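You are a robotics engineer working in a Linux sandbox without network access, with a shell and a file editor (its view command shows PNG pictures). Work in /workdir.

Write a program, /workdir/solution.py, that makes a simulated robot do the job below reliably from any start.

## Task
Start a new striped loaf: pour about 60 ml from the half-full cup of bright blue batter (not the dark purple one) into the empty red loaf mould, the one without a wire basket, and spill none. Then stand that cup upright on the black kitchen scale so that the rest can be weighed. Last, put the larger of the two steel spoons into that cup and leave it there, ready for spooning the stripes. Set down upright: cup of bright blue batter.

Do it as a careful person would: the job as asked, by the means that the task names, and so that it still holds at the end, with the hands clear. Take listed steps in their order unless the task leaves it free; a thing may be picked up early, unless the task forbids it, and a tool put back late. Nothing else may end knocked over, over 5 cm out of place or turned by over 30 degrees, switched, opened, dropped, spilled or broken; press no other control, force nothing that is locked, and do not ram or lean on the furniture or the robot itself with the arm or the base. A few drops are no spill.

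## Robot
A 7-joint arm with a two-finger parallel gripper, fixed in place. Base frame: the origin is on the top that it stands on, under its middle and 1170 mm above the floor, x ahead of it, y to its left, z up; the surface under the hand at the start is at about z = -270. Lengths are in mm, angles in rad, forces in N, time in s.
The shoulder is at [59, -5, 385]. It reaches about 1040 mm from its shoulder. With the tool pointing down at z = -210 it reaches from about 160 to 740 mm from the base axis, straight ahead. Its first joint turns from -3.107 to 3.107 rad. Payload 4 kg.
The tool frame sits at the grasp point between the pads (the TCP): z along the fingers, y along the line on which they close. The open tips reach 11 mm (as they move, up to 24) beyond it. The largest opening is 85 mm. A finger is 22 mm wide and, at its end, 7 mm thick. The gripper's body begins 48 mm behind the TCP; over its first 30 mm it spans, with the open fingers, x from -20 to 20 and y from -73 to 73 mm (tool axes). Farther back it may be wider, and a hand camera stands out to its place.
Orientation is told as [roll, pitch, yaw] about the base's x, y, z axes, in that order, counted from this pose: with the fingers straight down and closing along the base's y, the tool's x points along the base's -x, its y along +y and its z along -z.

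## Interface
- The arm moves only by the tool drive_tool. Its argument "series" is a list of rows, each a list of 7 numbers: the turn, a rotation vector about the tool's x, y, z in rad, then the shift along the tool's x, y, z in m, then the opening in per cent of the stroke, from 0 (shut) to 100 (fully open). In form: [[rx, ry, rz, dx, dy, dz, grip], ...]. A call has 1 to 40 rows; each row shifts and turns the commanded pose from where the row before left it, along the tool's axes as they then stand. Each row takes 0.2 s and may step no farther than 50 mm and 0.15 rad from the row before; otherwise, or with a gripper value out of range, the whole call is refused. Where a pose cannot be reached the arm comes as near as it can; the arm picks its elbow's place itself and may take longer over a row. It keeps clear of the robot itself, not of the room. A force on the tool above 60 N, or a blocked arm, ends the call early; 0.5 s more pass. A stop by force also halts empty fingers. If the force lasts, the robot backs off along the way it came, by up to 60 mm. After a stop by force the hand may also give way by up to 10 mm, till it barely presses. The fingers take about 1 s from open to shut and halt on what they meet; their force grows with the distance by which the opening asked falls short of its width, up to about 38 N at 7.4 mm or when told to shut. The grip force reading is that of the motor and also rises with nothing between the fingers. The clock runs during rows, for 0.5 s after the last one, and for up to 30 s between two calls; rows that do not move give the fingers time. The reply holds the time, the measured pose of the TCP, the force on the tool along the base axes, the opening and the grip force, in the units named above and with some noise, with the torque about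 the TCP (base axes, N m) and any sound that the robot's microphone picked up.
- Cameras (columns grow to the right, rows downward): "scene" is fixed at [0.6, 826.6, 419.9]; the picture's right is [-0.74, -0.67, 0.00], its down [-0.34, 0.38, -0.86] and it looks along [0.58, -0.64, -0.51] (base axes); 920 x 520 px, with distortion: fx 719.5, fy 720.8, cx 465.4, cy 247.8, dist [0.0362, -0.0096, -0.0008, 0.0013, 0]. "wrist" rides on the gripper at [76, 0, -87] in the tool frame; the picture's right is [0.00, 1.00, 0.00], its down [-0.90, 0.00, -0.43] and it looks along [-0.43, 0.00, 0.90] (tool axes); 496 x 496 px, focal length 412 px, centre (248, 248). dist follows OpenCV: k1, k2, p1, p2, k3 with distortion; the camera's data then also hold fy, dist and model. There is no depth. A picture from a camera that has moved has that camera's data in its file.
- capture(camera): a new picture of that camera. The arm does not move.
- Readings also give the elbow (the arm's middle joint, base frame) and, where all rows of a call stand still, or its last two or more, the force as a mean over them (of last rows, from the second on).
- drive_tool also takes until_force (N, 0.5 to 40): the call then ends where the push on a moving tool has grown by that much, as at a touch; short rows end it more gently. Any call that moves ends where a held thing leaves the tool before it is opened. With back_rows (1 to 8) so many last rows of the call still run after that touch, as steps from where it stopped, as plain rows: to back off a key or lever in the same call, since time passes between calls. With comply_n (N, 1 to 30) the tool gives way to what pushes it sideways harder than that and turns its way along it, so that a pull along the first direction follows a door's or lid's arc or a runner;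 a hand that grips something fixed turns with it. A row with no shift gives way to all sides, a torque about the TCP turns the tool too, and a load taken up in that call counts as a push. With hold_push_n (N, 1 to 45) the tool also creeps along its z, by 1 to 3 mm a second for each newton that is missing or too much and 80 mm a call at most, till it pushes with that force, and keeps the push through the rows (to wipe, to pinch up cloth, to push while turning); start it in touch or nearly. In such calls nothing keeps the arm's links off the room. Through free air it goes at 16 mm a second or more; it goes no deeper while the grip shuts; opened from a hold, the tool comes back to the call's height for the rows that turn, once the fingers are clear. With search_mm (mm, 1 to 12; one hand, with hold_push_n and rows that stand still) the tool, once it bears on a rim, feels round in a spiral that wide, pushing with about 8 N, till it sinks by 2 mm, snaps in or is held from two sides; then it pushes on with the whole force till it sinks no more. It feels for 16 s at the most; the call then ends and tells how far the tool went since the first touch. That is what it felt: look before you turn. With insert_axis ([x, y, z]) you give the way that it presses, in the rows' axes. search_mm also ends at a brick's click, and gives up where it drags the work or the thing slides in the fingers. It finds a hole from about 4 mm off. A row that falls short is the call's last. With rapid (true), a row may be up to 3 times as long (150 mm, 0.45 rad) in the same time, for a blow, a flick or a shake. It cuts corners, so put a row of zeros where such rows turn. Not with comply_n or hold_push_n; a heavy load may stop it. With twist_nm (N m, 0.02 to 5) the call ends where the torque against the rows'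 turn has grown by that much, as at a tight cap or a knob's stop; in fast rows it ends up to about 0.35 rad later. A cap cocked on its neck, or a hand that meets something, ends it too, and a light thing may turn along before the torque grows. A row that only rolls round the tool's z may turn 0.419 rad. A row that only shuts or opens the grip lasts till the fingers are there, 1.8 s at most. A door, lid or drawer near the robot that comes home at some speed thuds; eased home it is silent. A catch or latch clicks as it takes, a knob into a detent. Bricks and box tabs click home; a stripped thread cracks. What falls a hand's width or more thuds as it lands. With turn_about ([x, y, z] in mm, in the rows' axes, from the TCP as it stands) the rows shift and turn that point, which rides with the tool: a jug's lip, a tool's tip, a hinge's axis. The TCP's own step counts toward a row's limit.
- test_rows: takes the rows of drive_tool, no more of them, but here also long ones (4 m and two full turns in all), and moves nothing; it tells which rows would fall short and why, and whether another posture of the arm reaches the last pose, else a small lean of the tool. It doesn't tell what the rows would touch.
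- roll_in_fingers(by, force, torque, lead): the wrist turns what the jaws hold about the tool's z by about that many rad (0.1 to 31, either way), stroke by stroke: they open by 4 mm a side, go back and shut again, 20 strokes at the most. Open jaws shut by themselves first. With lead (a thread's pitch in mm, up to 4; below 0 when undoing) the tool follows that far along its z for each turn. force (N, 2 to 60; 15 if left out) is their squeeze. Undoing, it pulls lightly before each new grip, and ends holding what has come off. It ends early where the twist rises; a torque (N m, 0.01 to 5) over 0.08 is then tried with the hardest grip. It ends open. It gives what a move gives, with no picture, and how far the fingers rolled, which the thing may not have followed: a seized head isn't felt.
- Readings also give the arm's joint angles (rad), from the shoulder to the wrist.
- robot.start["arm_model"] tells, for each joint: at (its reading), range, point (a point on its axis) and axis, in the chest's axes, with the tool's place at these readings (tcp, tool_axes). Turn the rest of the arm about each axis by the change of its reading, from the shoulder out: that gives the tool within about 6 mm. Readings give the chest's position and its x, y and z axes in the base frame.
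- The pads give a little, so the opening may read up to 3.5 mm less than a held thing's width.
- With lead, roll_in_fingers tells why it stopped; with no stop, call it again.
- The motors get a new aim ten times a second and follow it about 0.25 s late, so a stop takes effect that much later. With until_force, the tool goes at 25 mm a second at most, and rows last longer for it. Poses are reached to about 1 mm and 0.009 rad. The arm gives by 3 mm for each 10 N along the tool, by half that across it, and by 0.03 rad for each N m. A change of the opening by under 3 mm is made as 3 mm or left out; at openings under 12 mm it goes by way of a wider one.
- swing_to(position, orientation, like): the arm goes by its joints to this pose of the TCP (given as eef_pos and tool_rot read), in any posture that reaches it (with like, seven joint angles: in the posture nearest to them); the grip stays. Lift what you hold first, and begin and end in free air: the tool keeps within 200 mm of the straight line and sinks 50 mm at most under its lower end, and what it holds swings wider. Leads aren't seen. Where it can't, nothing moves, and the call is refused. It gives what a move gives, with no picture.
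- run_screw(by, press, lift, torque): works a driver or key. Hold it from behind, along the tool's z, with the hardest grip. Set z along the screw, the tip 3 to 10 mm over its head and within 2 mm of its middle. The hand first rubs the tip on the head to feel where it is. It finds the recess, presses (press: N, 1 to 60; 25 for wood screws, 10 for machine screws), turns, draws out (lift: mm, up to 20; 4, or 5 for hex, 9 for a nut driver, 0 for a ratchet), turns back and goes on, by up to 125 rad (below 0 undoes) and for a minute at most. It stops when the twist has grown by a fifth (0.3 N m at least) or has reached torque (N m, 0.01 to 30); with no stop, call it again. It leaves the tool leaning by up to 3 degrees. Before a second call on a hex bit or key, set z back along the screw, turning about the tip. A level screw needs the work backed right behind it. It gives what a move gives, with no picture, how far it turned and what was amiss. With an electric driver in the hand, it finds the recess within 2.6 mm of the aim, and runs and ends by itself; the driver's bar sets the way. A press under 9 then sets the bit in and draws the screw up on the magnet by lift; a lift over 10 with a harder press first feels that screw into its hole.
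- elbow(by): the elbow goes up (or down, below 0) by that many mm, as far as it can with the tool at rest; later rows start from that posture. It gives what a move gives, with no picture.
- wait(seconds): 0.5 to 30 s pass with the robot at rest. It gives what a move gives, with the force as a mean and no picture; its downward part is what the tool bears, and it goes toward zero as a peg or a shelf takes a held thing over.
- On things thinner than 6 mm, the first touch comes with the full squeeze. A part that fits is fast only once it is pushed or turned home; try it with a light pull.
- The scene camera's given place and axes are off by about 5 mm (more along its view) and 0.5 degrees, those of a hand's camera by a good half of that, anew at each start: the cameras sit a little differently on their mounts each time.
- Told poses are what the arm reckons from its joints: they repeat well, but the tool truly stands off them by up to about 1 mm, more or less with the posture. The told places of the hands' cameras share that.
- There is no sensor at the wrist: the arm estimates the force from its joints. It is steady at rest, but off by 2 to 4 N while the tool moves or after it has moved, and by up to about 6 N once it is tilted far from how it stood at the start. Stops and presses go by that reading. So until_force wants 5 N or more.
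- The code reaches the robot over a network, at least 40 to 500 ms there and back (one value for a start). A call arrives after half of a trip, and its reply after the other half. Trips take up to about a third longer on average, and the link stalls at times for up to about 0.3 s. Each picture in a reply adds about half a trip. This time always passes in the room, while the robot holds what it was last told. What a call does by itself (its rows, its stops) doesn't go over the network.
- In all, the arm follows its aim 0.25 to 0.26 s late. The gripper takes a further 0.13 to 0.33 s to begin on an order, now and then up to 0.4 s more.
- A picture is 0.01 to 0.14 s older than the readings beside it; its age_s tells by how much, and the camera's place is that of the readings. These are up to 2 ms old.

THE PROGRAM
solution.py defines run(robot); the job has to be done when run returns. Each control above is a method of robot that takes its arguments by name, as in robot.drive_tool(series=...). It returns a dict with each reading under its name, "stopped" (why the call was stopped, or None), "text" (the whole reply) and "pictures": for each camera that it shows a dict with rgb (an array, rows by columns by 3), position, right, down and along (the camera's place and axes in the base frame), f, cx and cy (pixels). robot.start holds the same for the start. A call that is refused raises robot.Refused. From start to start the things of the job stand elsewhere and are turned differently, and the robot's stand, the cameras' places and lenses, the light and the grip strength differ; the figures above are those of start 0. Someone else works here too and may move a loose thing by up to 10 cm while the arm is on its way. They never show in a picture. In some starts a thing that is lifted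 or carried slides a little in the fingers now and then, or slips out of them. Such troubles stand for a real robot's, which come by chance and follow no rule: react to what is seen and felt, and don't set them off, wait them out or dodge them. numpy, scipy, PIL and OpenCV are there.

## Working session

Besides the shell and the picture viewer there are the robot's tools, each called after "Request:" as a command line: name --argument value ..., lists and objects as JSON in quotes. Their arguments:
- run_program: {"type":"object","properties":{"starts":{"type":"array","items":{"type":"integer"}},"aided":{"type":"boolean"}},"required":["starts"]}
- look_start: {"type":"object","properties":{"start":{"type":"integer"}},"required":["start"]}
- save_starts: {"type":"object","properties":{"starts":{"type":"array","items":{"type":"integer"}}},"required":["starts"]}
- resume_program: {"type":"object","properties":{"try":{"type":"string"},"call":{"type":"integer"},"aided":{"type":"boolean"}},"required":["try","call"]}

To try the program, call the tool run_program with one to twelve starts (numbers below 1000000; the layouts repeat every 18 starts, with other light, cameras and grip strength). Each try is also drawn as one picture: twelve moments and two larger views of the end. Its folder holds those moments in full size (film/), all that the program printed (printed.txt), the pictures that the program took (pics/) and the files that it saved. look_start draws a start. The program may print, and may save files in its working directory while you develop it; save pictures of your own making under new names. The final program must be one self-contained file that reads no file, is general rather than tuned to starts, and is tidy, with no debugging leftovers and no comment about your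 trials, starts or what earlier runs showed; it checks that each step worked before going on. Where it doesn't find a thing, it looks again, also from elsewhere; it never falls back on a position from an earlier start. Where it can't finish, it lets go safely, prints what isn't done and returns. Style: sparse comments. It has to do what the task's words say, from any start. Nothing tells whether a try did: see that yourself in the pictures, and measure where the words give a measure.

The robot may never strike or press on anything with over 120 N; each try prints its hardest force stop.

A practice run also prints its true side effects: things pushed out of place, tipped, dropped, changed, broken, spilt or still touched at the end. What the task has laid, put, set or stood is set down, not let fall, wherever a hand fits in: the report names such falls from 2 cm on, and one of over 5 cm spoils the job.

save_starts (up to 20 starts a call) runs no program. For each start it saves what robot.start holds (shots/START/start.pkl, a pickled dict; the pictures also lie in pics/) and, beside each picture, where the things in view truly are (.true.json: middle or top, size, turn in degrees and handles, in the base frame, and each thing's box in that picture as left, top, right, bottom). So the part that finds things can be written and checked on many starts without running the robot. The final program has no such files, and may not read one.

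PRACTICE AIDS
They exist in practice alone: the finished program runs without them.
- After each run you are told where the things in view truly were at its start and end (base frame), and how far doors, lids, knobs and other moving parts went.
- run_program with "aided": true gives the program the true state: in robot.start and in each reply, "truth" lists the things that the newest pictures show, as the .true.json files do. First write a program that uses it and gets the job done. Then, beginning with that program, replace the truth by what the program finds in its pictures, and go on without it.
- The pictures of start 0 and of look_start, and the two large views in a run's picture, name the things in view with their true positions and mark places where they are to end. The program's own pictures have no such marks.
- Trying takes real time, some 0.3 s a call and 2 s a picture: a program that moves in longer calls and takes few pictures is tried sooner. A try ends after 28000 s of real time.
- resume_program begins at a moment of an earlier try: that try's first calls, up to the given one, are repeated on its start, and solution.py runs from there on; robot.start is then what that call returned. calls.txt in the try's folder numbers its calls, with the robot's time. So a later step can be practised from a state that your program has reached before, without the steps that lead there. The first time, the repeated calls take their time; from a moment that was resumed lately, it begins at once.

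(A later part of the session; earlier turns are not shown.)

```bash
cd /workdir && sed -n 420,840p solution.py
```

```text
    x, y = np.meshgrid(*[np.arange(-(reach // CELL), reach // CELL + 1) * CELL] * 2)
    seen = np.argwhere(maps[0] != 0)
    if not len(seen):
        return GRID[0, 0], 0.0, -1.0
    window = tuple(slice(low, high + 1) for low, high in zip(seen.min(0), seen.max(0)))

    def best(yaw):
        masks = parts(x * np.cos(yaw) + y * np.sin(yaw), y * np.cos(yaw) - x * np.sin(yaw))
        scores = [cv2.filter2D(evidence[window], -1, mask.astype(np.float32), borderType=cv2.BORDER_CONSTANT)
                  for evidence, mask in zip(maps, masks)]
        score = (np.min(scores, 0) + np.mean(scores, 0)) / 4
        return GRID[window].reshape(-1, 2)[score.argmax()], yaw, float(score.max())

    fit = max(map(best, yaws), key=lambda fit: fit[2])
    if len(yaws) > 1:
        fit = max(map(best, fit[1] + (yaws[1] - yaws[0]) * np.linspace(-0.75, 0.75, 7)), key=lambda fit: fit[2])
    return fit


def contrast_mask(inside, around):
    """Weights for the mean over one area less the mean over another."""
    return inside / inside.sum() - around / around.sum()


def outlined(distance, band):
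    return contrast_mask(distance < 0, (distance >= 0) & (distance < band))


def find_mould(views):
    """The empty mould is red all over, both at the height of its rim and of its foot."""
    reds = [(view, view.redness()) for view in views]
    maps = [np.minimum(view.map(red, MOULD_TOP), view.map(red, COUNTER + 5)) for view, red in reds]
    evidence = np.clip(sum(maps), -1, 1)
    xy, yaw, score = match([evidence], lambda u, v: [outlined(np.maximum(abs(u) - 154, abs(v) - 52), 12)], 180,
                           rad(np.arange(-90, 90, 6)))
    return Box([*xy, (COUNTER + MOULD_TOP) / 2], [154, 52, (MOULD_TOP - COUNTER) / 2], yaw), score


def find_scale(views):
    """The scale is a black slab with a pale display near one end; its heading points to that end."""
    maps = []
    for view in views:
        r, g, b = cv2.split(view.rgb)
        display = np.clip(((g - (r + b) / 2) / (g + 20) - 0.05) * 30, 0, 1)
        maps.append([view.map(view.darkness(), PAN_TOP), view.map(display, PAN_TOP)])
    dark, display = np.clip(np.sum(maps, 0), -1, 1)

    def body(u, v):
        return [outlined(np.hypot(np.maximum(abs(u) - 92, 0), np.maximum(abs(v) - 67, 0)) - 18, 12)]

    xy, yaw, score = match([dark], body, 156, rad(np.arange(0, 180, 6)))
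    slab = Box([*xy, (COUNTER + PAN_TOP) / 2], [110, 85, (PAN_TOP - COUNTER) / 2], yaw)
    ahead = (GRID - xy) @ heading(yaw)[:2]
    if (display * ahead)[slab.distance(at_height(GRID, PAN_TOP - 1)) <= 0].sum() < 0:
        slab = Box(slab.middle, slab.half, yaw + np.pi)
    return slab, score


def trace(box, before, after):
    """Where a dark or red box stands now, by two pictures of the fixed camera; None unless it has left its place."""
    z = box.middle[2]
    old, new = (view.map(np.maximum(view.darkness(), view.redness()), z) for view in (before, after))
    shape = before.map(before.silhouette(Box(box.middle, box.half + 12, box.yaw).corners()), z) > 0.5
    body = (shape & (old > 0.5)).astype(np.float32)
    if (body * (new < -0.5)).sum() <= 0.04 * body.sum():
        return None

    def parts(u, v):
        cells = (box.middle[:2] + np.stack([u, v], -1) @ box.axes[:2, :2].T - GRID[0, 0]) / CELL
        return [2 * pick(body, cells) / body.sum()]

    evidence = new * (shape | (old < 0)) * (box.distance(at_height(GRID, z)) < 170)
    xy, yaw, score = match([evidence], parts, 230, box.yaw + rad(np.arange(-18, 19, 6)))
    if score > max((body * evidence).sum() / body.sum(), 0.1) + 0.1 and np.linalg.norm(xy - box.middle[:2]) < 130:
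        return Box([*xy, z], box.half, yaw)
    return None


def find_spoon(view):
    """The large spoon stands out from the bare counter by its bowl and all along its long handle."""
    size = int(32 * view.focal[0] / (view.origin[2] - COUNTER)) * 2 + 1
    ground = cv2.medianBlur(view.rgb.astype(np.uint8), min(size, 201)).astype(np.float32)
    bare = (np.ptp(ground, axis=2) < 0.3 * ground.mean(2)) & (ground.mean(2) > 0.33 * view.counter_grey())
    change = np.log((view.rgb + 10) / (ground + 10))
    tint = cv2.GaussianBlur(change[..., 0] - change[..., 2], (0, 0), 1.2)
    grey = np.log(view.rgb.mean(2) + 10)
    detail = cv2.GaussianBlur(np.abs(grey - cv2.GaussianBlur(grey, (0, 0), 2)), (0, 0), 1)
    marks = np.sqrt((change.mean(2) / 0.45) ** 2 + (tint / 0.1) ** 2 + (detail / 0.1) ** 2)
    marks = (np.clip(3 * marks - 1.7, -1, 1) * bare).astype(np.float32)

    def parts(u, v):
        bowl, beside = (np.hypot((u - 64) / 30, v / 19.5) - 1) * 22, abs(v) - (3.9 - u / 42)
        ring, flank = (bowl > 1) & (bowl < 11), (beside > 1.5) & (beside < 10)
        return ([contrast_mask(bowl < 0, ring & side) for side in (v > 8, v < -8, u > 85)]
                + [contrast_mask(span & (beside < 0), span & flank & side)
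                   for span in (abs(u + 10) < 35, abs(u + 70) < 25) for side in (v > 0, v < 0)]
                + [contrast_mask((beside < 0) & (abs(u + 82) < 12), (beside < 2) & (abs(u + 106) < 10))])

    bowl, neck, end = (view.map(marks, COUNTER + height) * (GRID[..., 1] > 150) for height in (13, 10, 4))
    return match([bowl] * 3 + [neck] * 2 + [end] * 3, parts, 120, rad(np.arange(-180, 180, 4)))


RIM, CUP_HEIGHT, TAPER = 44.3, 99.0, 0.09
BORE, DEPTH = 42.6, 97.5


def fit_rim(view, rim, axis, standing=False):
    """Refine the middle and axis of the cup's rim by the two edges of its bead; also gives the share seen."""
    fits = [snap_rim(view, rim, axis, standing, spans) for spans in ((2.5, 1.2), (7, 3, 1.2))]
    return max(fits, key=lambda fit: fit[2])


def snap_rim(view, rim, axis, standing, spans):
    shade, batter = np.log(view.rgb[..., 0] + 25), view.blueness()
    freedoms = np.eye(6)[:2 if standing else 6]

    def misses(rays, rim, axis):
        spokes = unit(view.origin + rays * ((rim - view.origin) @ axis / (rays @ axis))[:, None] - rim)
        return ((rim + RIM * spokes - view.origin) * unit(np.cross(rays, np.cross(axis, spokes)))).sum(1)

    def moved(change):
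        return rim + change[:3], unit(axis + change[3:] / 50)

    for span in spans:
        spokes = ring(axis, np.linspace(0, 2 * np.pi, 180, endpoint=False))
        across = unit(np.cross(rim + RIM * spokes - view.origin, np.cross(axis, spokes)))
        strips = (rim + RIM * spokes)[:, None] + across[:, None] * np.arange(-span - 1.5, span + 1.55, 0.1)[:, None]
        profile = cv2.blur(view.sample(shade, strips), (1, 3))
        steps = profile[:, 8:] - profile[:, :-8]
        first, second = steps[:, :-22], steps[:, 22:]
        bead = np.sqrt(np.abs(first * second)) * np.where(first * second < 0, 1, 0.5)
        points = strips[np.arange(180), bead.argmax(1) + 15]
        inside = (np.abs(view.pixels(points) - view.centre) < view.centre - 8).all(1)
        inside &= view.sample(batter, points) < 0
        rays = (points - view.origin)[inside & (bead.max(1) > 0.04)]
        if len(rays) < 20:
            return rim, axis, 0.0
        x = least_squares(lambda x: np.r_[misses(rays, *moved(x @ freedoms)), 0.01 * x], np.zeros(len(freedoms)),
                          loss="cauchy", f_scale=span / 6).x
        rim, axis = moved(x @ freedoms)
    return rim, axis, (np.abs(misses(rays, rim, axis)) < 0.3).sum() / max(inside.sum(), 100)


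def track_rim(view, rim, axis):
    """The rim of the held cup, which may have slid or pitched between the pads; all in the tool's frame."""
    best = rim, axis, 0.0
    for shift in ([0, 0, 0], [7, 0, 0], [0, 0, 8], [-7, 0, 0], [0, 0, -8]):
        for pitch in rad([0, -8, 8, -16, 16]):
            T = view.R @ turn([0, pitch, 0])
            found = fit_rim(view, view.p + T @ (rim + shift), T @ axis)
            middle = view.R.T @ (found[0] - view.p)
            if found[2] > best[2] and np.linalg.norm(middle - rim) < 22 and abs(middle[1]) < 5:
                best = middle, view.R.T @ found[1], found[2]
        if best[2] > 0.78:
            break
    return best


def cup_box(rim):
    return Box(rim - CUP_HEIGHT / 2 * UP, [RIM + 1, RIM + 1, CUP_HEIGHT / 2], corner=RIM + 1)


def find_cup(view, floor=COUNTER, blue=True):
    """The rim's middle of a standing cup: a pale ring over a disc that is, or is not, bright blue."""
    ridge = np.clip(cv2.morphologyEx(view.rgb.min(2), cv2.MORPH_TOPHAT, np.ones((9, 9))) / 25, 0.01, 2)
    batter = np.where(view.glare(), np.float32(0.2), view.blueness())

    def parts(u, v):
        r = np.hypot(u, v)
        disc = contrast_mask(r < 35, (r > 60) & (r < 72)) if blue else -1.0 * (r < 35) / (r < 35).sum()
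        return disc, contrast_mask(abs(r - RIM) < 2, abs(abs(r - RIM) - 6) < 2)

    xy, _, score = match([view.map(batter, floor + 45), view.map(ridge, floor + CUP_HEIGHT)], parts, 74, [0.0])
    rim, _, seen = fit_rim(view, np.r_[xy, floor + CUP_HEIGHT], UP, standing=True)
    return rim, score * min(seen / 0.8, 1)


def shore_scores(view, rim, depths):
    """For each depth under the rim, how well a level edge of the batter shows there."""
    spokes = ring(UP, np.linspace(0, 2 * np.pi, 120, endpoint=False))
    spokes = spokes[spokes @ (view.origin - rim) < 25]
    shore = rim - depths[:, None, None] * UP + (BORE - TAPER * depths)[:, None, None] * spokes
    above, below = (np.stack([view.sample(view.rgb[..., k], shore + lift * UP) for k in range(3)], -1)
                    for lift in (0.5, -0.5))
    return (np.minimum(np.linalg.norm(above - below, axis=-1), 20) * view.sample(view.clear, shore)).mean(1)


def volume(depth):
    """Millilitres in the upright cup when the surface lies this far under the rim."""
    top, bottom = BORE - TAPER * np.array([depth, DEPTH])
    return np.pi * (DEPTH - depth) * (top ** 2 + top * bottom + bottom ** 2) / 3000


def pool_volume(view, mould):
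    """Rough millilitres of batter in the mould, from the area of its pool."""
    floor = Box(mould.middle, mould.half - [8, 8, 0], mould.yaw).distance(at_height(GRID, COUNTER + 9)) <= 0
    blue = (floor & (view.map(view.blueness(), COUNTER + 9) > 0)).astype(np.uint8)
    area = cv2.morphologyEx(blue, cv2.MORPH_CLOSE, np.ones((9, 9))).sum() * CELL ** 2
    return area * 12.5 / 1000


# Half of the spoon's outline as it lies, from the handle's end to the bowl's tip: along, across, height.
SPOON = np.array([[-94.5, 0, 2], [-92.5, 4, 2], [-88, 6, 2], [-70, 6, 4], [-50, 5.2, 6.5], [-25, 4.5, 9.5],
                  [0, 3.2, 14], [22, 2.7, 15.5], [32, 3.5, 16], [36, 8.5, 15], [42, 14.3, 15], [50, 18.1, 14],
                  [62, 19.8, 14], [72, 18, 14], [82, 14.3, 14], [90, 8.5, 14], [94, 0, 13.5]])
SPOON_TIP = SPOON[-1]


def spoon_strips():
    """Points just inside, just outside and well outside the spoon's outline, every 5 mm along it."""
    whole = np.vstack([SPOON, SPOON[-2::-1] * [1, -1, 1]])
    lengths = np.r_[0, np.linalg.norm(np.diff(whole, axis=0), axis=1).cumsum()]
    before, after = (np.column_stack([np.interp(np.arange(2, lengths[-1], 5) + shift, lengths, k) for k in whole.T])
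                     for shift in (-1, 1))
    return (before + after) / 2 + unit(np.cross(UP, after - before)) * np.array([-0.7, 0.7, 2.1])[:, None, None]


def edge_scores(view, strips, origins, axes, share=0.6):
    """How well an outline, in each pose, follows edges with plain ground beyond them; this share of it should show."""
    pixels = view.pixels(origins[:, None, None] + np.einsum("nij,spj->nspi", axes, strips, optimize=True))
    inner, outer, beyond = np.moveaxis(np.stack([pick(plane, pixels) for plane in view.shades], -1), 1, 0)
    edge, clutter = (np.minimum(np.abs(other - outer).mean(-1) / 0.3, 1) for other in (inner, beyond))
    seen = pick(view.clear, pixels).min(1)
    return ((edge - 0.6 * clutter) * seen).sum(1) / np.maximum(seen.sum(1), share * strips.shape[1])


def fit_spoon(view, spoon, pivot, reach, share=0.6):
    """Refine the spoon's middle and axes, shifted along and turned about its axes as far as the reach says."""
    strips, step = spoon_strips() - pivot, np.array([1.5, 1.0, 1.5, 0.1, 0.012, 0.012])

    def poses(changes):
        changes = np.atleast_2d(changes) * step * (np.array(reach) > 0)
        return spoon[0] + (pivot + changes[:, :3]) @ spoon[1].T, spoon[1] @ turn(changes[:, 3:])

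    def cost(changes):
        # A pitch is hard to tell from a roll, so it has to earn its place.
        return 0.35 * step[4] * np.abs(changes[..., 4]) - edge_scores(view, strips, *poses(changes), share)

    grid = np.array(list(product(*(np.arange(-count, count + 1) for count in reach // step))))
    best = grid[np.concatenate([cost(part) for part in np.array_split(grid, len(grid) // 8000 + 1)]).argmin()]
    fit = minimize(lambda x: cost(x)[0], best, method="Nelder-Mead",
                   options={"initial_simplex": best + np.eye(7, 6) - 0.3, "maxfev": 250})
    (origin,), (axes,) = poses(fit.x)
    return (origin - axes @ pivot, axes), -fit.fun


def handle_score(view, rim):
    """How well a spoon's handle shows that rises from the bottom of the cup and leans on its rim."""
    strips = spoon_strips()
    strips = strips[:, strips[0, :, 0] < 20] - SPOON_TIP
    tips = at_height(np.mgrid[-28:29:2.8, -28:29:2.8].reshape(2, -1).T, -DEPTH)
    tips = tips[np.hypot(tips[:, 0], tips[:, 1]) < 29]
    best = 0.0
    for rests in np.split((BORE - 2) * ring(UP, rad(np.arange(0, 360, 1.5))), 20):
        along = unit(tips - rests[:, None]).reshape(-1, 3)
        across = unit(np.cross(UP, along))
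        axes = np.stack([along, across, np.cross(along, across)], -1)
        best = max(best, edge_scores(view, strips, rim + np.tile(tips, (len(rests), 1)), axes).max())
    return best


LOOKOUTS = {"mould": [(740, 370), (620, 480), (760, 280), (560, 330)],
            "scale": [(410, 220), (480, 300), (350, 320)],
            "spare cup": [(260, 320), (190, 340), (220, 420)],
            "cup": [(440, 420), (360, 480), (560, 480), (400, 280), (600, 340)],
            "spoon": [(560, 510), (430, 490), (700, 510), (330, 470), (480, 370), (680, 340), (300, 300), (280, 220)]}


class Bench:
    """What stands where on the counter."""

    def __init__(self, arm):
        self.arm = arm
        self.mould = self.scale = None
        self.others = []
        self.outset = arm.look("scene")

    def views(self, name, near=None):
        """Pictures from one lookout after another."""
        for x, y in ([] if near is None else [near[:2]]) + LOOKOUTS[name]:
            view = self.arm.peer(np.array([x, y, COUNTER + 30]), bearing((x, y)) - rad(60), 400)
            if view:
                yield view

    def locate(self, name, finder, least):
        seen = []
        for view in self.views(name):
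            seen.append(view)
            box, score = finder(seen)
            if score > least and len(seen) > 1:
                return box
        raise Trouble(f"the {name} was not found")

    def survey(self):
        self.mould = self.locate("mould", find_mould, 0.6)
        self.scale = self.locate("scale", find_scale, 0.45)
        spares = (find_cup(view, blue=False) for view in self.views("spare cup"))
        self.others = next(([cup_box(rim)] for rim, score in spares if score > 0.15), [])

    def changed(self, rim):
        """Whether the mould or the scale has been moved; if so, its new place is noted. The cup's rim is given."""
        view = self.arm.look("scene")
        view.hide(cup_box(rim).corners())
        mould, scale = (trace(box, self.outset, view) for box in (self.mould, self.scale))
        self.mould, self.scale = mould or self.mould, scale or self.scale
        return bool(mould or scale)

    def mould_axis(self):
        """The heading along the mould towards the robot."""
        return self.mould.yaw + np.pi * (np.cos(self.mould.yaw - bearing(self.mould.middle)) > 0)

    def pouring_place(self):
        return self.mould.middle + 50 * heading(self.mould_axis())

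    def poured(self):
        view = self.arm.peer(self.pouring_place() - 40 * UP, self.mould_axis() + np.pi, 380)
        return pool_volume(view or next(self.views("mould", self.mould.middle)), self.mould)

    def boxes(self):
        return [self.mould, self.scale, *self.others]

    def pan(self):
        """Where the cup's rim is when it stands in the middle of the scale's pan."""
        return np.r_[(self.scale.middle - 18 * heading(self.scale.yaw))[:2], PAN_TOP + CUP_HEIGHT]


SIDE_DIP, GRIP_HEIGHT = rad(22), 56.0
CARRY = MOULD_TOP + 35 + CUP_HEIGHT


class Cup:
    """The cup of blue batter: its rim's middle where it last stood, and its rim and axis in the hand."""

    def __init__(self, bench):
        self.bench, self.arm = bench, bench.arm
        self.rim = self.held = self.filled = None

    def locate(self):
        for view in self.bench.views("cup", self.rim):
            rim, score = max((find_cup(view, floor) for floor in (COUNTER, PAN_TOP)), key=lambda fit: fit[1])
            if score > 0.27:
                self.rim = rim
                return view
        raise Trouble("the cup of blue batter was not found standing")

    @staticmethod
    def grip(rim, azimuth, back=0.0, above=0.0):
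        R = aim(azimuth, SIDE_DIP)
        return rim + (GRIP_HEIGHT - CUP_HEIGHT + above) * UP - 5 * heading(azimuth) - back * R[:, 2], R

    def approach(self, rim):
        """The heading with the most room for the hand beside the cup, and the posture to begin it from."""
        arm, boxes, options = self.arm, self.bench.boxes(), []
        for azimuth in bearing(rim) - rad(np.arange(30, 100, 7)):
            way = [self.grip(rim, azimuth, *stage) for stage in ((100, 120), (100, 0), (0, 0))]
            for hover in [q for q in arm.postures(*way[0]) if abs(q[6]) < 1.5][:1]:
                beside, there = (arm.rehearse(hover, way[1:end], boxes) for end in (2, 3))
                if there is not None:
                    room = min(arm.clearance(beside, boxes), arm.clearance(there, boxes), 40)
                    options.append((room + 100 * arm.kin.margin(there), azimuth, hover))
        if not options:
            raise Trouble("the cup is out of reach")
        return max(options, key=lambda option: option[0])[1:]

    def take(self):
        arm = self.arm
        self.locate()
        rim = self.rim
        azimuth, hover = self.approach(rim)
        arm.go(hover)
        depths, shore = np.arange(25, 75, 0.2), 0
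        for back, speed in ((100, 150), (55, 80), (0, 50)):
            arm.glide(*self.grip(rim, azimuth, back), speed=speed)
            view = arm.look()
            rim, axis, seen = fit_rim(view, rim, UP)
            if seen < 0.6 or axis[2] < 0.99 or abs(rim[2] - self.rim[2]) > 6:
                arm.glide(*self.grip(self.rim, azimuth, 100), speed=70)
                raise Setback("the cup is no longer where it stood")
            shore = shore + shore_scores(view, rim, depths)
        self.filled = self.filled or volume(depths[shore.argmax()])
        arm.glide(*self.grip(rim, azimuth), speed=30)
        self.held = arm.R.T @ (rim - arm.p), arm.R.T @ UP
        arm.jaws(72, 4)
        self.check()
        arm.glide(arm.p + 15 * UP, speed=40)
        self.check()

    def check(self):
        """Keep a gentle hold of the cup and see how it now sits in the fingers."""
        arm = self.arm
        while arm.squeeze < 10 and arm.opening > 62:
            arm.jaws(arm.opening - 3.1, 3)
        if arm.gap < arm.opening + 1:
            raise Setback("the cup is not in the fingers")
        *held, seen = track_rim(arm.look(), *self.held)
        if seen > 0.7:
            self.held = held

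    def pose(self, rim, azimuth, tilt=np.zeros(3)):
        """The tool's pose that puts the held cup's rim there, tilted by a rotation vector."""
        R = aim(azimuth, SIDE_DIP)
        R = turn(tilt) @ turn(np.cross(R @ self.held[1], UP)) @ R
        return rim - R @ self.held[0], R

    def rim_in_hand(self):
        return self.arm.p + self.arm.R @ self.held[0]

    def carry(self, xy=None, azimuth=None):
        """Take the cup upright, above the moulds, to a place and a heading; what is left out stays."""
        arm = self.arm
        start = np.r_[self.rim_in_hand()[:2], yaw_of(arm.R[:, 2])]
        goal = np.r_[start[:2] if xy is None else xy[:2], start[2] if azimuth is None else azimuth]
        for x, y, azimuth in np.linspace(start, goal, int(abs(goal[2] - start[2]) / rad(45)) + 2)[1:]:
            arm.glide(*self.pose(np.array([x, y, CARRY]), azimuth), speed=100, spin=0.4)
            arm.raise_elbow()

    def pour_pose(self, tilt):
        """The cup tilted along the mould towards the robot, its lip low over the middle line."""
        along, outward = self.bench.mould_axis(), bearing(self.bench.mould.middle)
        forward = along + np.clip(wrap(outward + rad(138) - along), -rad(22), rad(22)) + tilt / 2 - rad(46)
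        lip, way = self.bench.pouring_place(), heading(forward)
```

```bash
cd /workdir && sed -n 840,1246p solution.py
```

```text
        lip, way = self.bench.pouring_place(), heading(forward)
        lip[2] = MOULD_TOP + 35 + CUP_HEIGHT * max(np.cos(tilt + TAPER), 0)
        rim = lip - RIM * (np.cos(tilt) * way - np.sin(tilt) * UP)
        return self.pose(rim, wrap(forward - rad(64)), tilt * np.cross(UP, way))

    def tilted(self):
        return np.degrees(np.arccos(min(self.arm.R[2] @ self.held[1], 1)))

    def tilt(self, angle, rate):
        """Turn the cup about its lip to an angle, in degrees and degrees a second."""
        arm = self.arm
        angles = np.linspace(self.tilted(), angle, int(np.ceil(5 * abs(angle - self.tilted()) / rate)) + 1)
        first, *poses = (self.pour_pose(rad(angle)) for angle in angles)
        if not arm.follow(line((arm.p, arm.R), first, 60, 0.25) + poses):
            raise Setback(f"the pour was stopped: {arm.stopped}")

    def bring_to_mould(self):
        p, R = self.pour_pose(0)
        self.carry()
        self.carry(p + R @ self.held[0], bearing(p) - rad(30))
        self.carry(azimuth=yaw_of(R[:, 2]))
        if self.bench.changed(self.rim_in_hand()):
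            p, R = self.pour_pose(0)
            self.carry(p + R @ self.held[0], yaw_of(R[:, 2]))
        self.check()

    def pour(self, angle):
        """The batter is stiff, so the tilt sets the amount; a second tilt frees what stuck in the first."""
        for pause, hold in ((50, 3), (angle - 15, 4)):
            self.tilt(pause, 15)
            self.check()
            self.tilt(angle, 15)
            self.arm.wait(hold)
        self.drain()

    def drain(self):
        """Right the cup and let its lip drip off over the mould."""
        self.tilt(0, 18)
        self.carry()
        self.arm.wait(5)

    def bring_over(self, rim):
        azimuth = self.approach(rim)[0]
        self.carry(azimuth=min(yaw_of(self.arm.R[:, 2]), bearing(self.arm.p) - rad(35)))
        self.check()
        self.carry(rim, azimuth)

    def bring_to_scale(self):
        self.bench.changed(self.rim_in_hand())
        self.bring_over(self.bench.pan())
        if self.bench.changed(self.rim_in_hand()):
            self.bring_over(self.bench.pan())

    def lowered(self, rim, height):
        """The pose over a standing place; a cup pitched in the fingers leans a little, to keep the wrist up."""
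        azimuth = yaw_of(self.arm.R[:, 2])
        lean = np.clip(rad(16) + np.arcsin(self.held[1][2]), 0, rad(8))
        rim = rim + (height + 34 * lean) * UP + lean * CUP_HEIGHT * heading(azimuth)
        return self.pose(rim, azimuth, lean * np.cross(UP, heading(azimuth)))

    def stand(self, rim):
        arm = self.arm
        arm.glide(*self.lowered(rim, 20), speed=70)
        self.check()
        arm.glide(*self.lowered(rim, 6), speed=40)
        arm.move(*self.lowered(rim, -1.5), speed=8, until_force=7)
        self.rim = rim
        self.release()

    def on_pan(self):
        """Look whether the cup stands wholly on the scale's pan."""
        scale, score = find_scale([self.locate()])
        if score > 0.45 and np.linalg.norm(scale.middle - self.bench.scale.middle) > 12:
            self.bench.scale = scale
        return (np.abs((self.rim - self.bench.pan()) @ self.bench.scale.axes) < [32, 32, 10]).all()

    def release(self):
        arm = self.arm
        arm.jaws(85, 4)
        self.held = None
        arm.move(arm.p - 95 * arm.R[:, 2], speed=70)
        arm.move(arm.p + 110 * UP)

    def let_go(self):
        """Put the cup back where it stood, if it is still in the hand."""
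        if self.arm.gap < self.arm.opening + 1:
            return self.release()
        if self.tilted() > 25:
            self.drain()
        self.bring_over(self.rim)
        self.stand(self.rim)


SPOON_PITCH, HOVER = rad(65), 135.0
STAGES = np.array([(400, 480, COUNTER), (340, 480, COUNTER), (470, 545, COUNTER), (370, 565, COUNTER)])
# Grips: the place along the spoon, the hand's heading from that of the bowl, and its dip.
LAST_GRIP = (-22, 0, rad(45))
SHIFT_GRIPS = [(0, turned, rad(dip)) for dip in (90, 70, 58, 46, 38) for turned in (0, np.pi)] + [LAST_GRIP]
LIFTS, SKEWS, SHARES = (8, 42, 135), (0, 12, -12, 24, -24, 34, -34), (1, 0.75, 0.5, 0)
FINGERTIPS = np.array([11, 7, 23.5])


class Spoon:
    """The large spoon; a pose of it is its middle and its axes, the first of which points to the bowl."""

    def __init__(self, bench, cup):
        self.bench, self.arm, self.cup = bench, bench.arm, cup
        self.near = self.held = self.way_back = None

    def boxes(self):
        return [*self.bench.boxes(), cup_box(self.cup.rim)]

    def locate(self):
        for view in self.bench.views("spoon", self.near):
            for box in (self.bench.mould, cup_box(self.cup.rim), *self.bench.others):
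                view.hide(box.corners())
            xy, yaw, score = find_spoon(view)
            if score > 0.3:
                pose, fit = self.refine(view, (np.r_[xy, COUNTER], turn(yaw * UP)))
                if score + fit > 0.85:
                    self.near = xy
                    return pose
        return None

    @staticmethod
    def refine(view, pose):
        (middle, axes), fit = fit_spoon(view, pose, 10 * UP, np.array([6, 6, 0, 0.42, 0, 0.075]))
        return (middle + 10 * (axes[:, 2] - UP), turn(yaw_of(axes[:, 0]) * UP)), fit

    @staticmethod
    def grip(pose, grip, above=0.0):
        """The tool's pose with the lowest corners of the pads beside the handle, just over the counter."""
        (middle, axes), (along, turned, dip) = pose, grip
        azimuth = yaw_of(axes[:, 0]) + turned
        p = middle + along * axes[:, 0] - 10 * np.cos(dip) * heading(azimuth)
        return np.r_[p[:2], COUNTER + 23.5 * np.sin(dip) + 11 * np.cos(dip) + 1.3 + above], aim(azimuth, dip)

    def plan(self, pose, grips, lifts=(8,), skews=(0,), shares=(1,)):
        """A grip and a way, as low as can be, that bring the spoon near and turn its bowl away from the robot.

        At the limit of its reach the hand comes askew, and the closing pads swing the spoon into line.
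        """
        arm, boxes, (middle, axes) = self.arm, self.boxes(), pose
        front = max(600, (middle + SPOON @ axes.T)[:, 1].max() - 10)

        @cache
        def hovers(grip, opening):
            return [q for q in arm.postures(*self.grip(pose, grip, HOVER), boxes)
                    if arm.rehearse(q, [self.grip(pose, grip)], boxes, opening) is not None]

        for lift, skew, share, stage in product(lifts, rad(skews), shares, STAGES):
            opening = 34 + 20 * abs(np.tan(skew))
            swivel = share * wrap(bearing(stage) - yaw_of(axes[:, 0]) - skew)
            way = [(middle + k * (stage - middle), turn(k * swivel * UP) @ axes) for k in np.linspace(0, 1, 6)]
            outlines = np.array([p + (lift - 8) * UP + SPOON @ (turn(skew * UP) @ R).T for p, R in way[1:]])
            if min(box.distance(outlines).min() for box in boxes) < 12 or outlines[-1, :, 1].max() > front:
                continue
            for grip in ((along, turned + skew, dip) for along, turned, dip in grips):
                poses = [self.grip(pose, grip)] + [self.grip(step, grip, lift) for step in way]
                for hover in hovers(grip, opening):
                    if arm.rehearse(hover, poses, boxes, opening) is not None:
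                        return grip, opening, hover, poses[2:]
        return None

    def sight(self, pose):
        """The spoon's pose from close by. Pushed along its length it still fits fairly well, so that is tried too."""
        view = self.arm.look()
        found, fit = self.refine(view, pose)
        here, anywhere = (fit_spoon(view, found, 10 * UP, np.array([along, across, 0, 0, 0, 0.04]), 1)[1]
                          for along, across in ((12, 3), (105, 16)))
        if fit < 0.33 or anywhere > here + 0.05:
            raise Setback("the spoon is no longer where it lay")
        return found

    def fetch(self, pose, grip, opening, hover, way):
        arm = self.arm
        arm.go(hover)
        clear = (height for height in (45, 65, 90)
                 if arm.rehearse(hover, [self.grip(pose, grip, height - 8)], self.boxes()) is not None)
        arm.glide(*self.grip(pose, grip, next(clear, HOVER)))
        pose = self.sight(pose)
        arm.jaws(opening)
        arm.glide(*self.grip(pose, grip, 8), speed=60)
        p, R = self.grip(pose, grip)
        arm.move(p, R, speed=15, until_force=8)
        arm.jaws(0, 4)
        self.held, self.way_back = (arm.R.T @ (pose[0] - arm.p), arm.R.T @ pose[1]), None
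        if not 1.2 < arm.gap < 14 or arm.p[2] > p[2] + 3:
            raise Setback("the fingers missed the spoon's handle")
        arm.glide(np.r_[arm.p[:2], way[0][0][2]], speed=30)
        for step in way:
            arm.glide(*step, speed=120, spin=0.7)
            self.near = arm.p

    def plan_drag(self, pose):
        """A posture over one end of the spoon, the pose that presses the shut fingers on it, and a clear shift."""
        arm, boxes, (middle, axes) = self.arm, self.boxes(), pose
        outline = middle + SPOON @ axes.T
        least = min(12, *(box.distance(outline).min() - 1 for box in boxes))
        skews = rad(sorted(range(-48, 49, 6), key=abs))
        for along, roll, dip, skew in product((68, 80, -75), rad([0, -90, 90]), rad([70, 58, 46, 38]), skews):
            spot = middle + along * axes[:, 0]
            R = aim(bearing(spot) + skew, dip, roll)
            p = spot + 4 * UP + R @ (np.sign(R[2].round(1)) * FINGERTIPS)
            for hover, stage in product(arm.postures(p + HOVER * UP, R, boxes), STAGES):
                shift = 110 * unit(stage - middle)
                way = outline + np.linspace(0, shift, 8)[:, None]
                if (min(box.distance(way).min() for box in boxes) > least
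                        and arm.rehearse(hover, [(p, R), (p + shift, R)], boxes, 0) is not None):
                    return hover, (p, R), shift
        raise Trouble("the spoon is out of reach")

    def drag(self, hover, pressed, shift):
        arm, (p, R) = self.arm, pressed
        arm.go(hover)
        arm.jaws(0)
        arm.glide(p + 18 * UP, R, speed=80)
        arm.move(p - 3 * UP, speed=8, until_force=6)
        arm.move(arm.p + shift - 1.5 * UP, speed=50)
        self.near = self.near + shift[:2]
        arm.move(arm.p + HOVER * UP)
        arm.jaws(85)

    def check(self):
        """See how the spoon sits in the fingers; it must be held by its edges, with either side up."""
        arm = self.arm
        if arm.gap < 6:
            raise Setback("the spoon has turned in the fingers")
        view, pivot, reach = arm.look(), np.array([LAST_GRIP[0], 0, 10]), np.array([8, 0.5, 0, 0.42, 0.25, 0.05])
        pinch, axes = arm.p + arm.R @ (self.held[0] + self.held[1] @ pivot), arm.R @ self.held[1]
        fits = [fit_spoon(view, (pinch - side @ pivot, side), pivot, reach) for side in (axes, axes * [1, -1, -1])]
        (middle, axes), fit = max(fits, key=lambda fit: fit[1])
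        if fit < 0.3:
            raise Setback("the spoon has slid in the fingers")
        self.held = arm.R.T @ (middle - arm.p), arm.R.T @ axes
        return view

    def dipped(self, azimuth, depth, ahead=0):
        """The tool's pose that holds the spoon steeply, its tip this deep in the cup."""
        R = aim(azimuth, SPOON_PITCH + np.arctan2(self.held[1][0, 0], self.held[1][2, 0]))
        tip = self.cup.rim + (6 + 0.1 * depth + ahead) * heading(azimuth) - depth * UP
        return tip - R @ (self.held[0] + self.held[1] @ SPOON_TIP), R

    def approach(self):
        """The heading and the posture over the cup that are the shortest clear swing away."""
        arm, options = self.arm, []
        for azimuth in bearing(self.cup.rim) + rad(np.arange(55, 120, 15)):
            way = [self.dipped(azimuth, depth) for depth in (-20, DEPTH)]
            for hover in arm.postures(*self.dipped(azimuth, -45, 45)):
                room = min(arm.clearance(q, self.boxes()) for q in np.linspace(arm.q, hover, 14))
                if room > 10 and arm.rehearse(hover, way) is not None:
                    options.append((min(room, 40) - 20 * np.abs(hover - arm.q).sum(), azimuth, hover))
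        if not options:
            raise Setback("the spoon cannot be brought over the cup from here")
        return max(options, key=lambda option: option[0])[1:]

    def sight_cup(self, view):
        rim, _, seen = fit_rim(view, self.cup.rim, UP, standing=True)
        if seen < 0.4:
            raise Setback("the cup is no longer where it stood")
        self.cup.rim = rim

    def take(self):
        """Move the spoon to a better place until the grip that serves for the cup is possible; False if it is gone."""
        for _ in range(7):
            pose = self.locate()
            if pose is None:
                return False
            plan = self.plan(pose, [LAST_GRIP])
            if plan:
                self.fetch(pose, *plan)
                return True
            plan = self.plan(pose, SHIFT_GRIPS, LIFTS, SKEWS, SHARES)
            if plan:
                self.fetch(pose, *plan)
                self.let_go()
            else:
                self.drag(*self.plan_drag(pose))
        raise Trouble("the spoon could not be brought within reach")

    def put_in_cup(self):
        arm = self.arm
        self.check()
        arm.glide(arm.p + 110 * UP)
        azimuth, hover = self.approach()
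        self.way_back = arm.q
        arm.swing(hover)
        self.sight_cup(self.check())
        arm.glide(*self.dipped(azimuth, -20), speed=70)
        arm.glide(*self.dipped(azimuth, 45), speed=50)
        arm.move(*self.dipped(azimuth, DEPTH - 8), speed=20, until_force=6)
        self.release(-arm.R[:, 2])

    def in_cup(self, view):
        self.sight_cup(view)
        return handle_score(view, self.cup.rim) > 0.46

    def release(self, away):
        arm = self.arm
        arm.jaws(35, 4)
        self.held = None
        arm.move(arm.p + 60 * away, speed=60)
        arm.opening = 85.0
        arm.move(arm.p + 60 * UP)

    def let_go(self):
        """Lay the spoon on the counter, if it is still in the hand."""
        arm = self.arm
        if arm.gap > 1.2:
            if self.way_back is not None:
                arm.move(np.r_[arm.p[:2], max(arm.p[2], 25)])
                arm.swing(self.way_back)
            low = np.abs(arm.R[2]) @ FINGERTIPS
            arm.move(np.r_[arm.p[:2], COUNTER + low + 9], speed=100)
            arm.move(np.r_[arm.p[:2], COUNTER + low + 1.3], speed=15, until_force=6)
        self.release(UP)


TILT, TILT_FILL, ML_PER_DEGREE = 92.7, 212.5, 2.5
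POUR, WEIGH, PUT_SPOON = "pour 60 ml into the mould", "stand the cup on the scale", "put the large spoon in the cup"


class Job:
    def __init__(self, robot):
        self.arm = Arm(robot)
        self.bench = Bench(self.arm)
        self.cup = Cup(self.bench)
        self.spoon = Spoon(self.bench, self.cup)
        self.done = dict.fromkeys((POUR, WEIGH, PUT_SPOON), False)

    def let_go(self):
        """Put down what is in the hand, if anything, and lift the hand clear."""
        if not (self.cup.held or self.spoon.held):
            self.arm.move(np.r_[self.arm.p[:2], max(self.arm.p[2], -70)])
            return self.arm.jaws(85)
        for _ in range(3):
            with suppress(Setback):
                return (self.cup if self.cup.held else self.spoon).let_go()
        raise Trouble("what is in the hand could not be put down")

    def attempt(self, step, *arguments):
        for _ in range(15):
            try:
                return step(*arguments)
            except Setback as setback:
                print(f"Trying again: {setback}.")
                self.let_go()
        raise Trouble("it went wrong too often")

    def pour(self, extra):
        """Tilting to the same angle again adds next to nothing, so a pour that was cut short can be repeated."""
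        self.done[WEIGH] = False
        self.cup.take()
        self.cup.bring_to_mould()
        self.cup.pour(TILT + np.clip((TILT_FILL - self.cup.filled) / ML_PER_DEGREE, -12, 12) + extra)

    def weigh(self):
        cup = self.cup
        self.done[WEIGH] = not cup.held and cup.on_pan()
        if not self.done[WEIGH]:
            if not cup.held:
                cup.take()
            cup.bring_to_scale()
            cup.stand(self.bench.pan())
            self.done[WEIGH] = cup.on_pan()
        if not self.done[WEIGH]:
            raise Setback("the cup is not on the pan")

    def put_spoon(self):
        spoon = self.spoon
        if spoon.near is not None:
            self.weigh()
        if spoon.take():
            spoon.put_in_cup()
            if not spoon.in_cup(self.arm.look()):
                raise Setback("the spoon is not in the cup")
        elif not spoon.in_cup(self.cup.locate()):
            raise Trouble("the large spoon was not found")

    def work(self):
        self.arm.get_ready()
        self.bench.survey()
        extra = 0.0
        for _ in range(3):
            self.attempt(self.pour, extra)
            self.attempt(self.weigh)
            amount = self.attempt(self.bench.poured)
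            if amount > 44:
                break
            extra += min((57 - amount) / ML_PER_DEGREE, 10)
        else:
            raise Trouble("too little batter is in the mould")
        self.done[POUR] = True
        self.attempt(self.put_spoon)
        self.done[PUT_SPOON] = True


def run(robot):
    job = Job(robot)
    try:
        job.work()
    except (Trouble, robot.Refused) as trouble:
        print(f"Stopping: {trouble}.")
        with suppress(Trouble, robot.Refused):
            job.let_go()
    undone = [step for step, done in job.done.items() if not done]
    print(f"Not done: {'; '.join(undone)}." if undone else "Done.")
```

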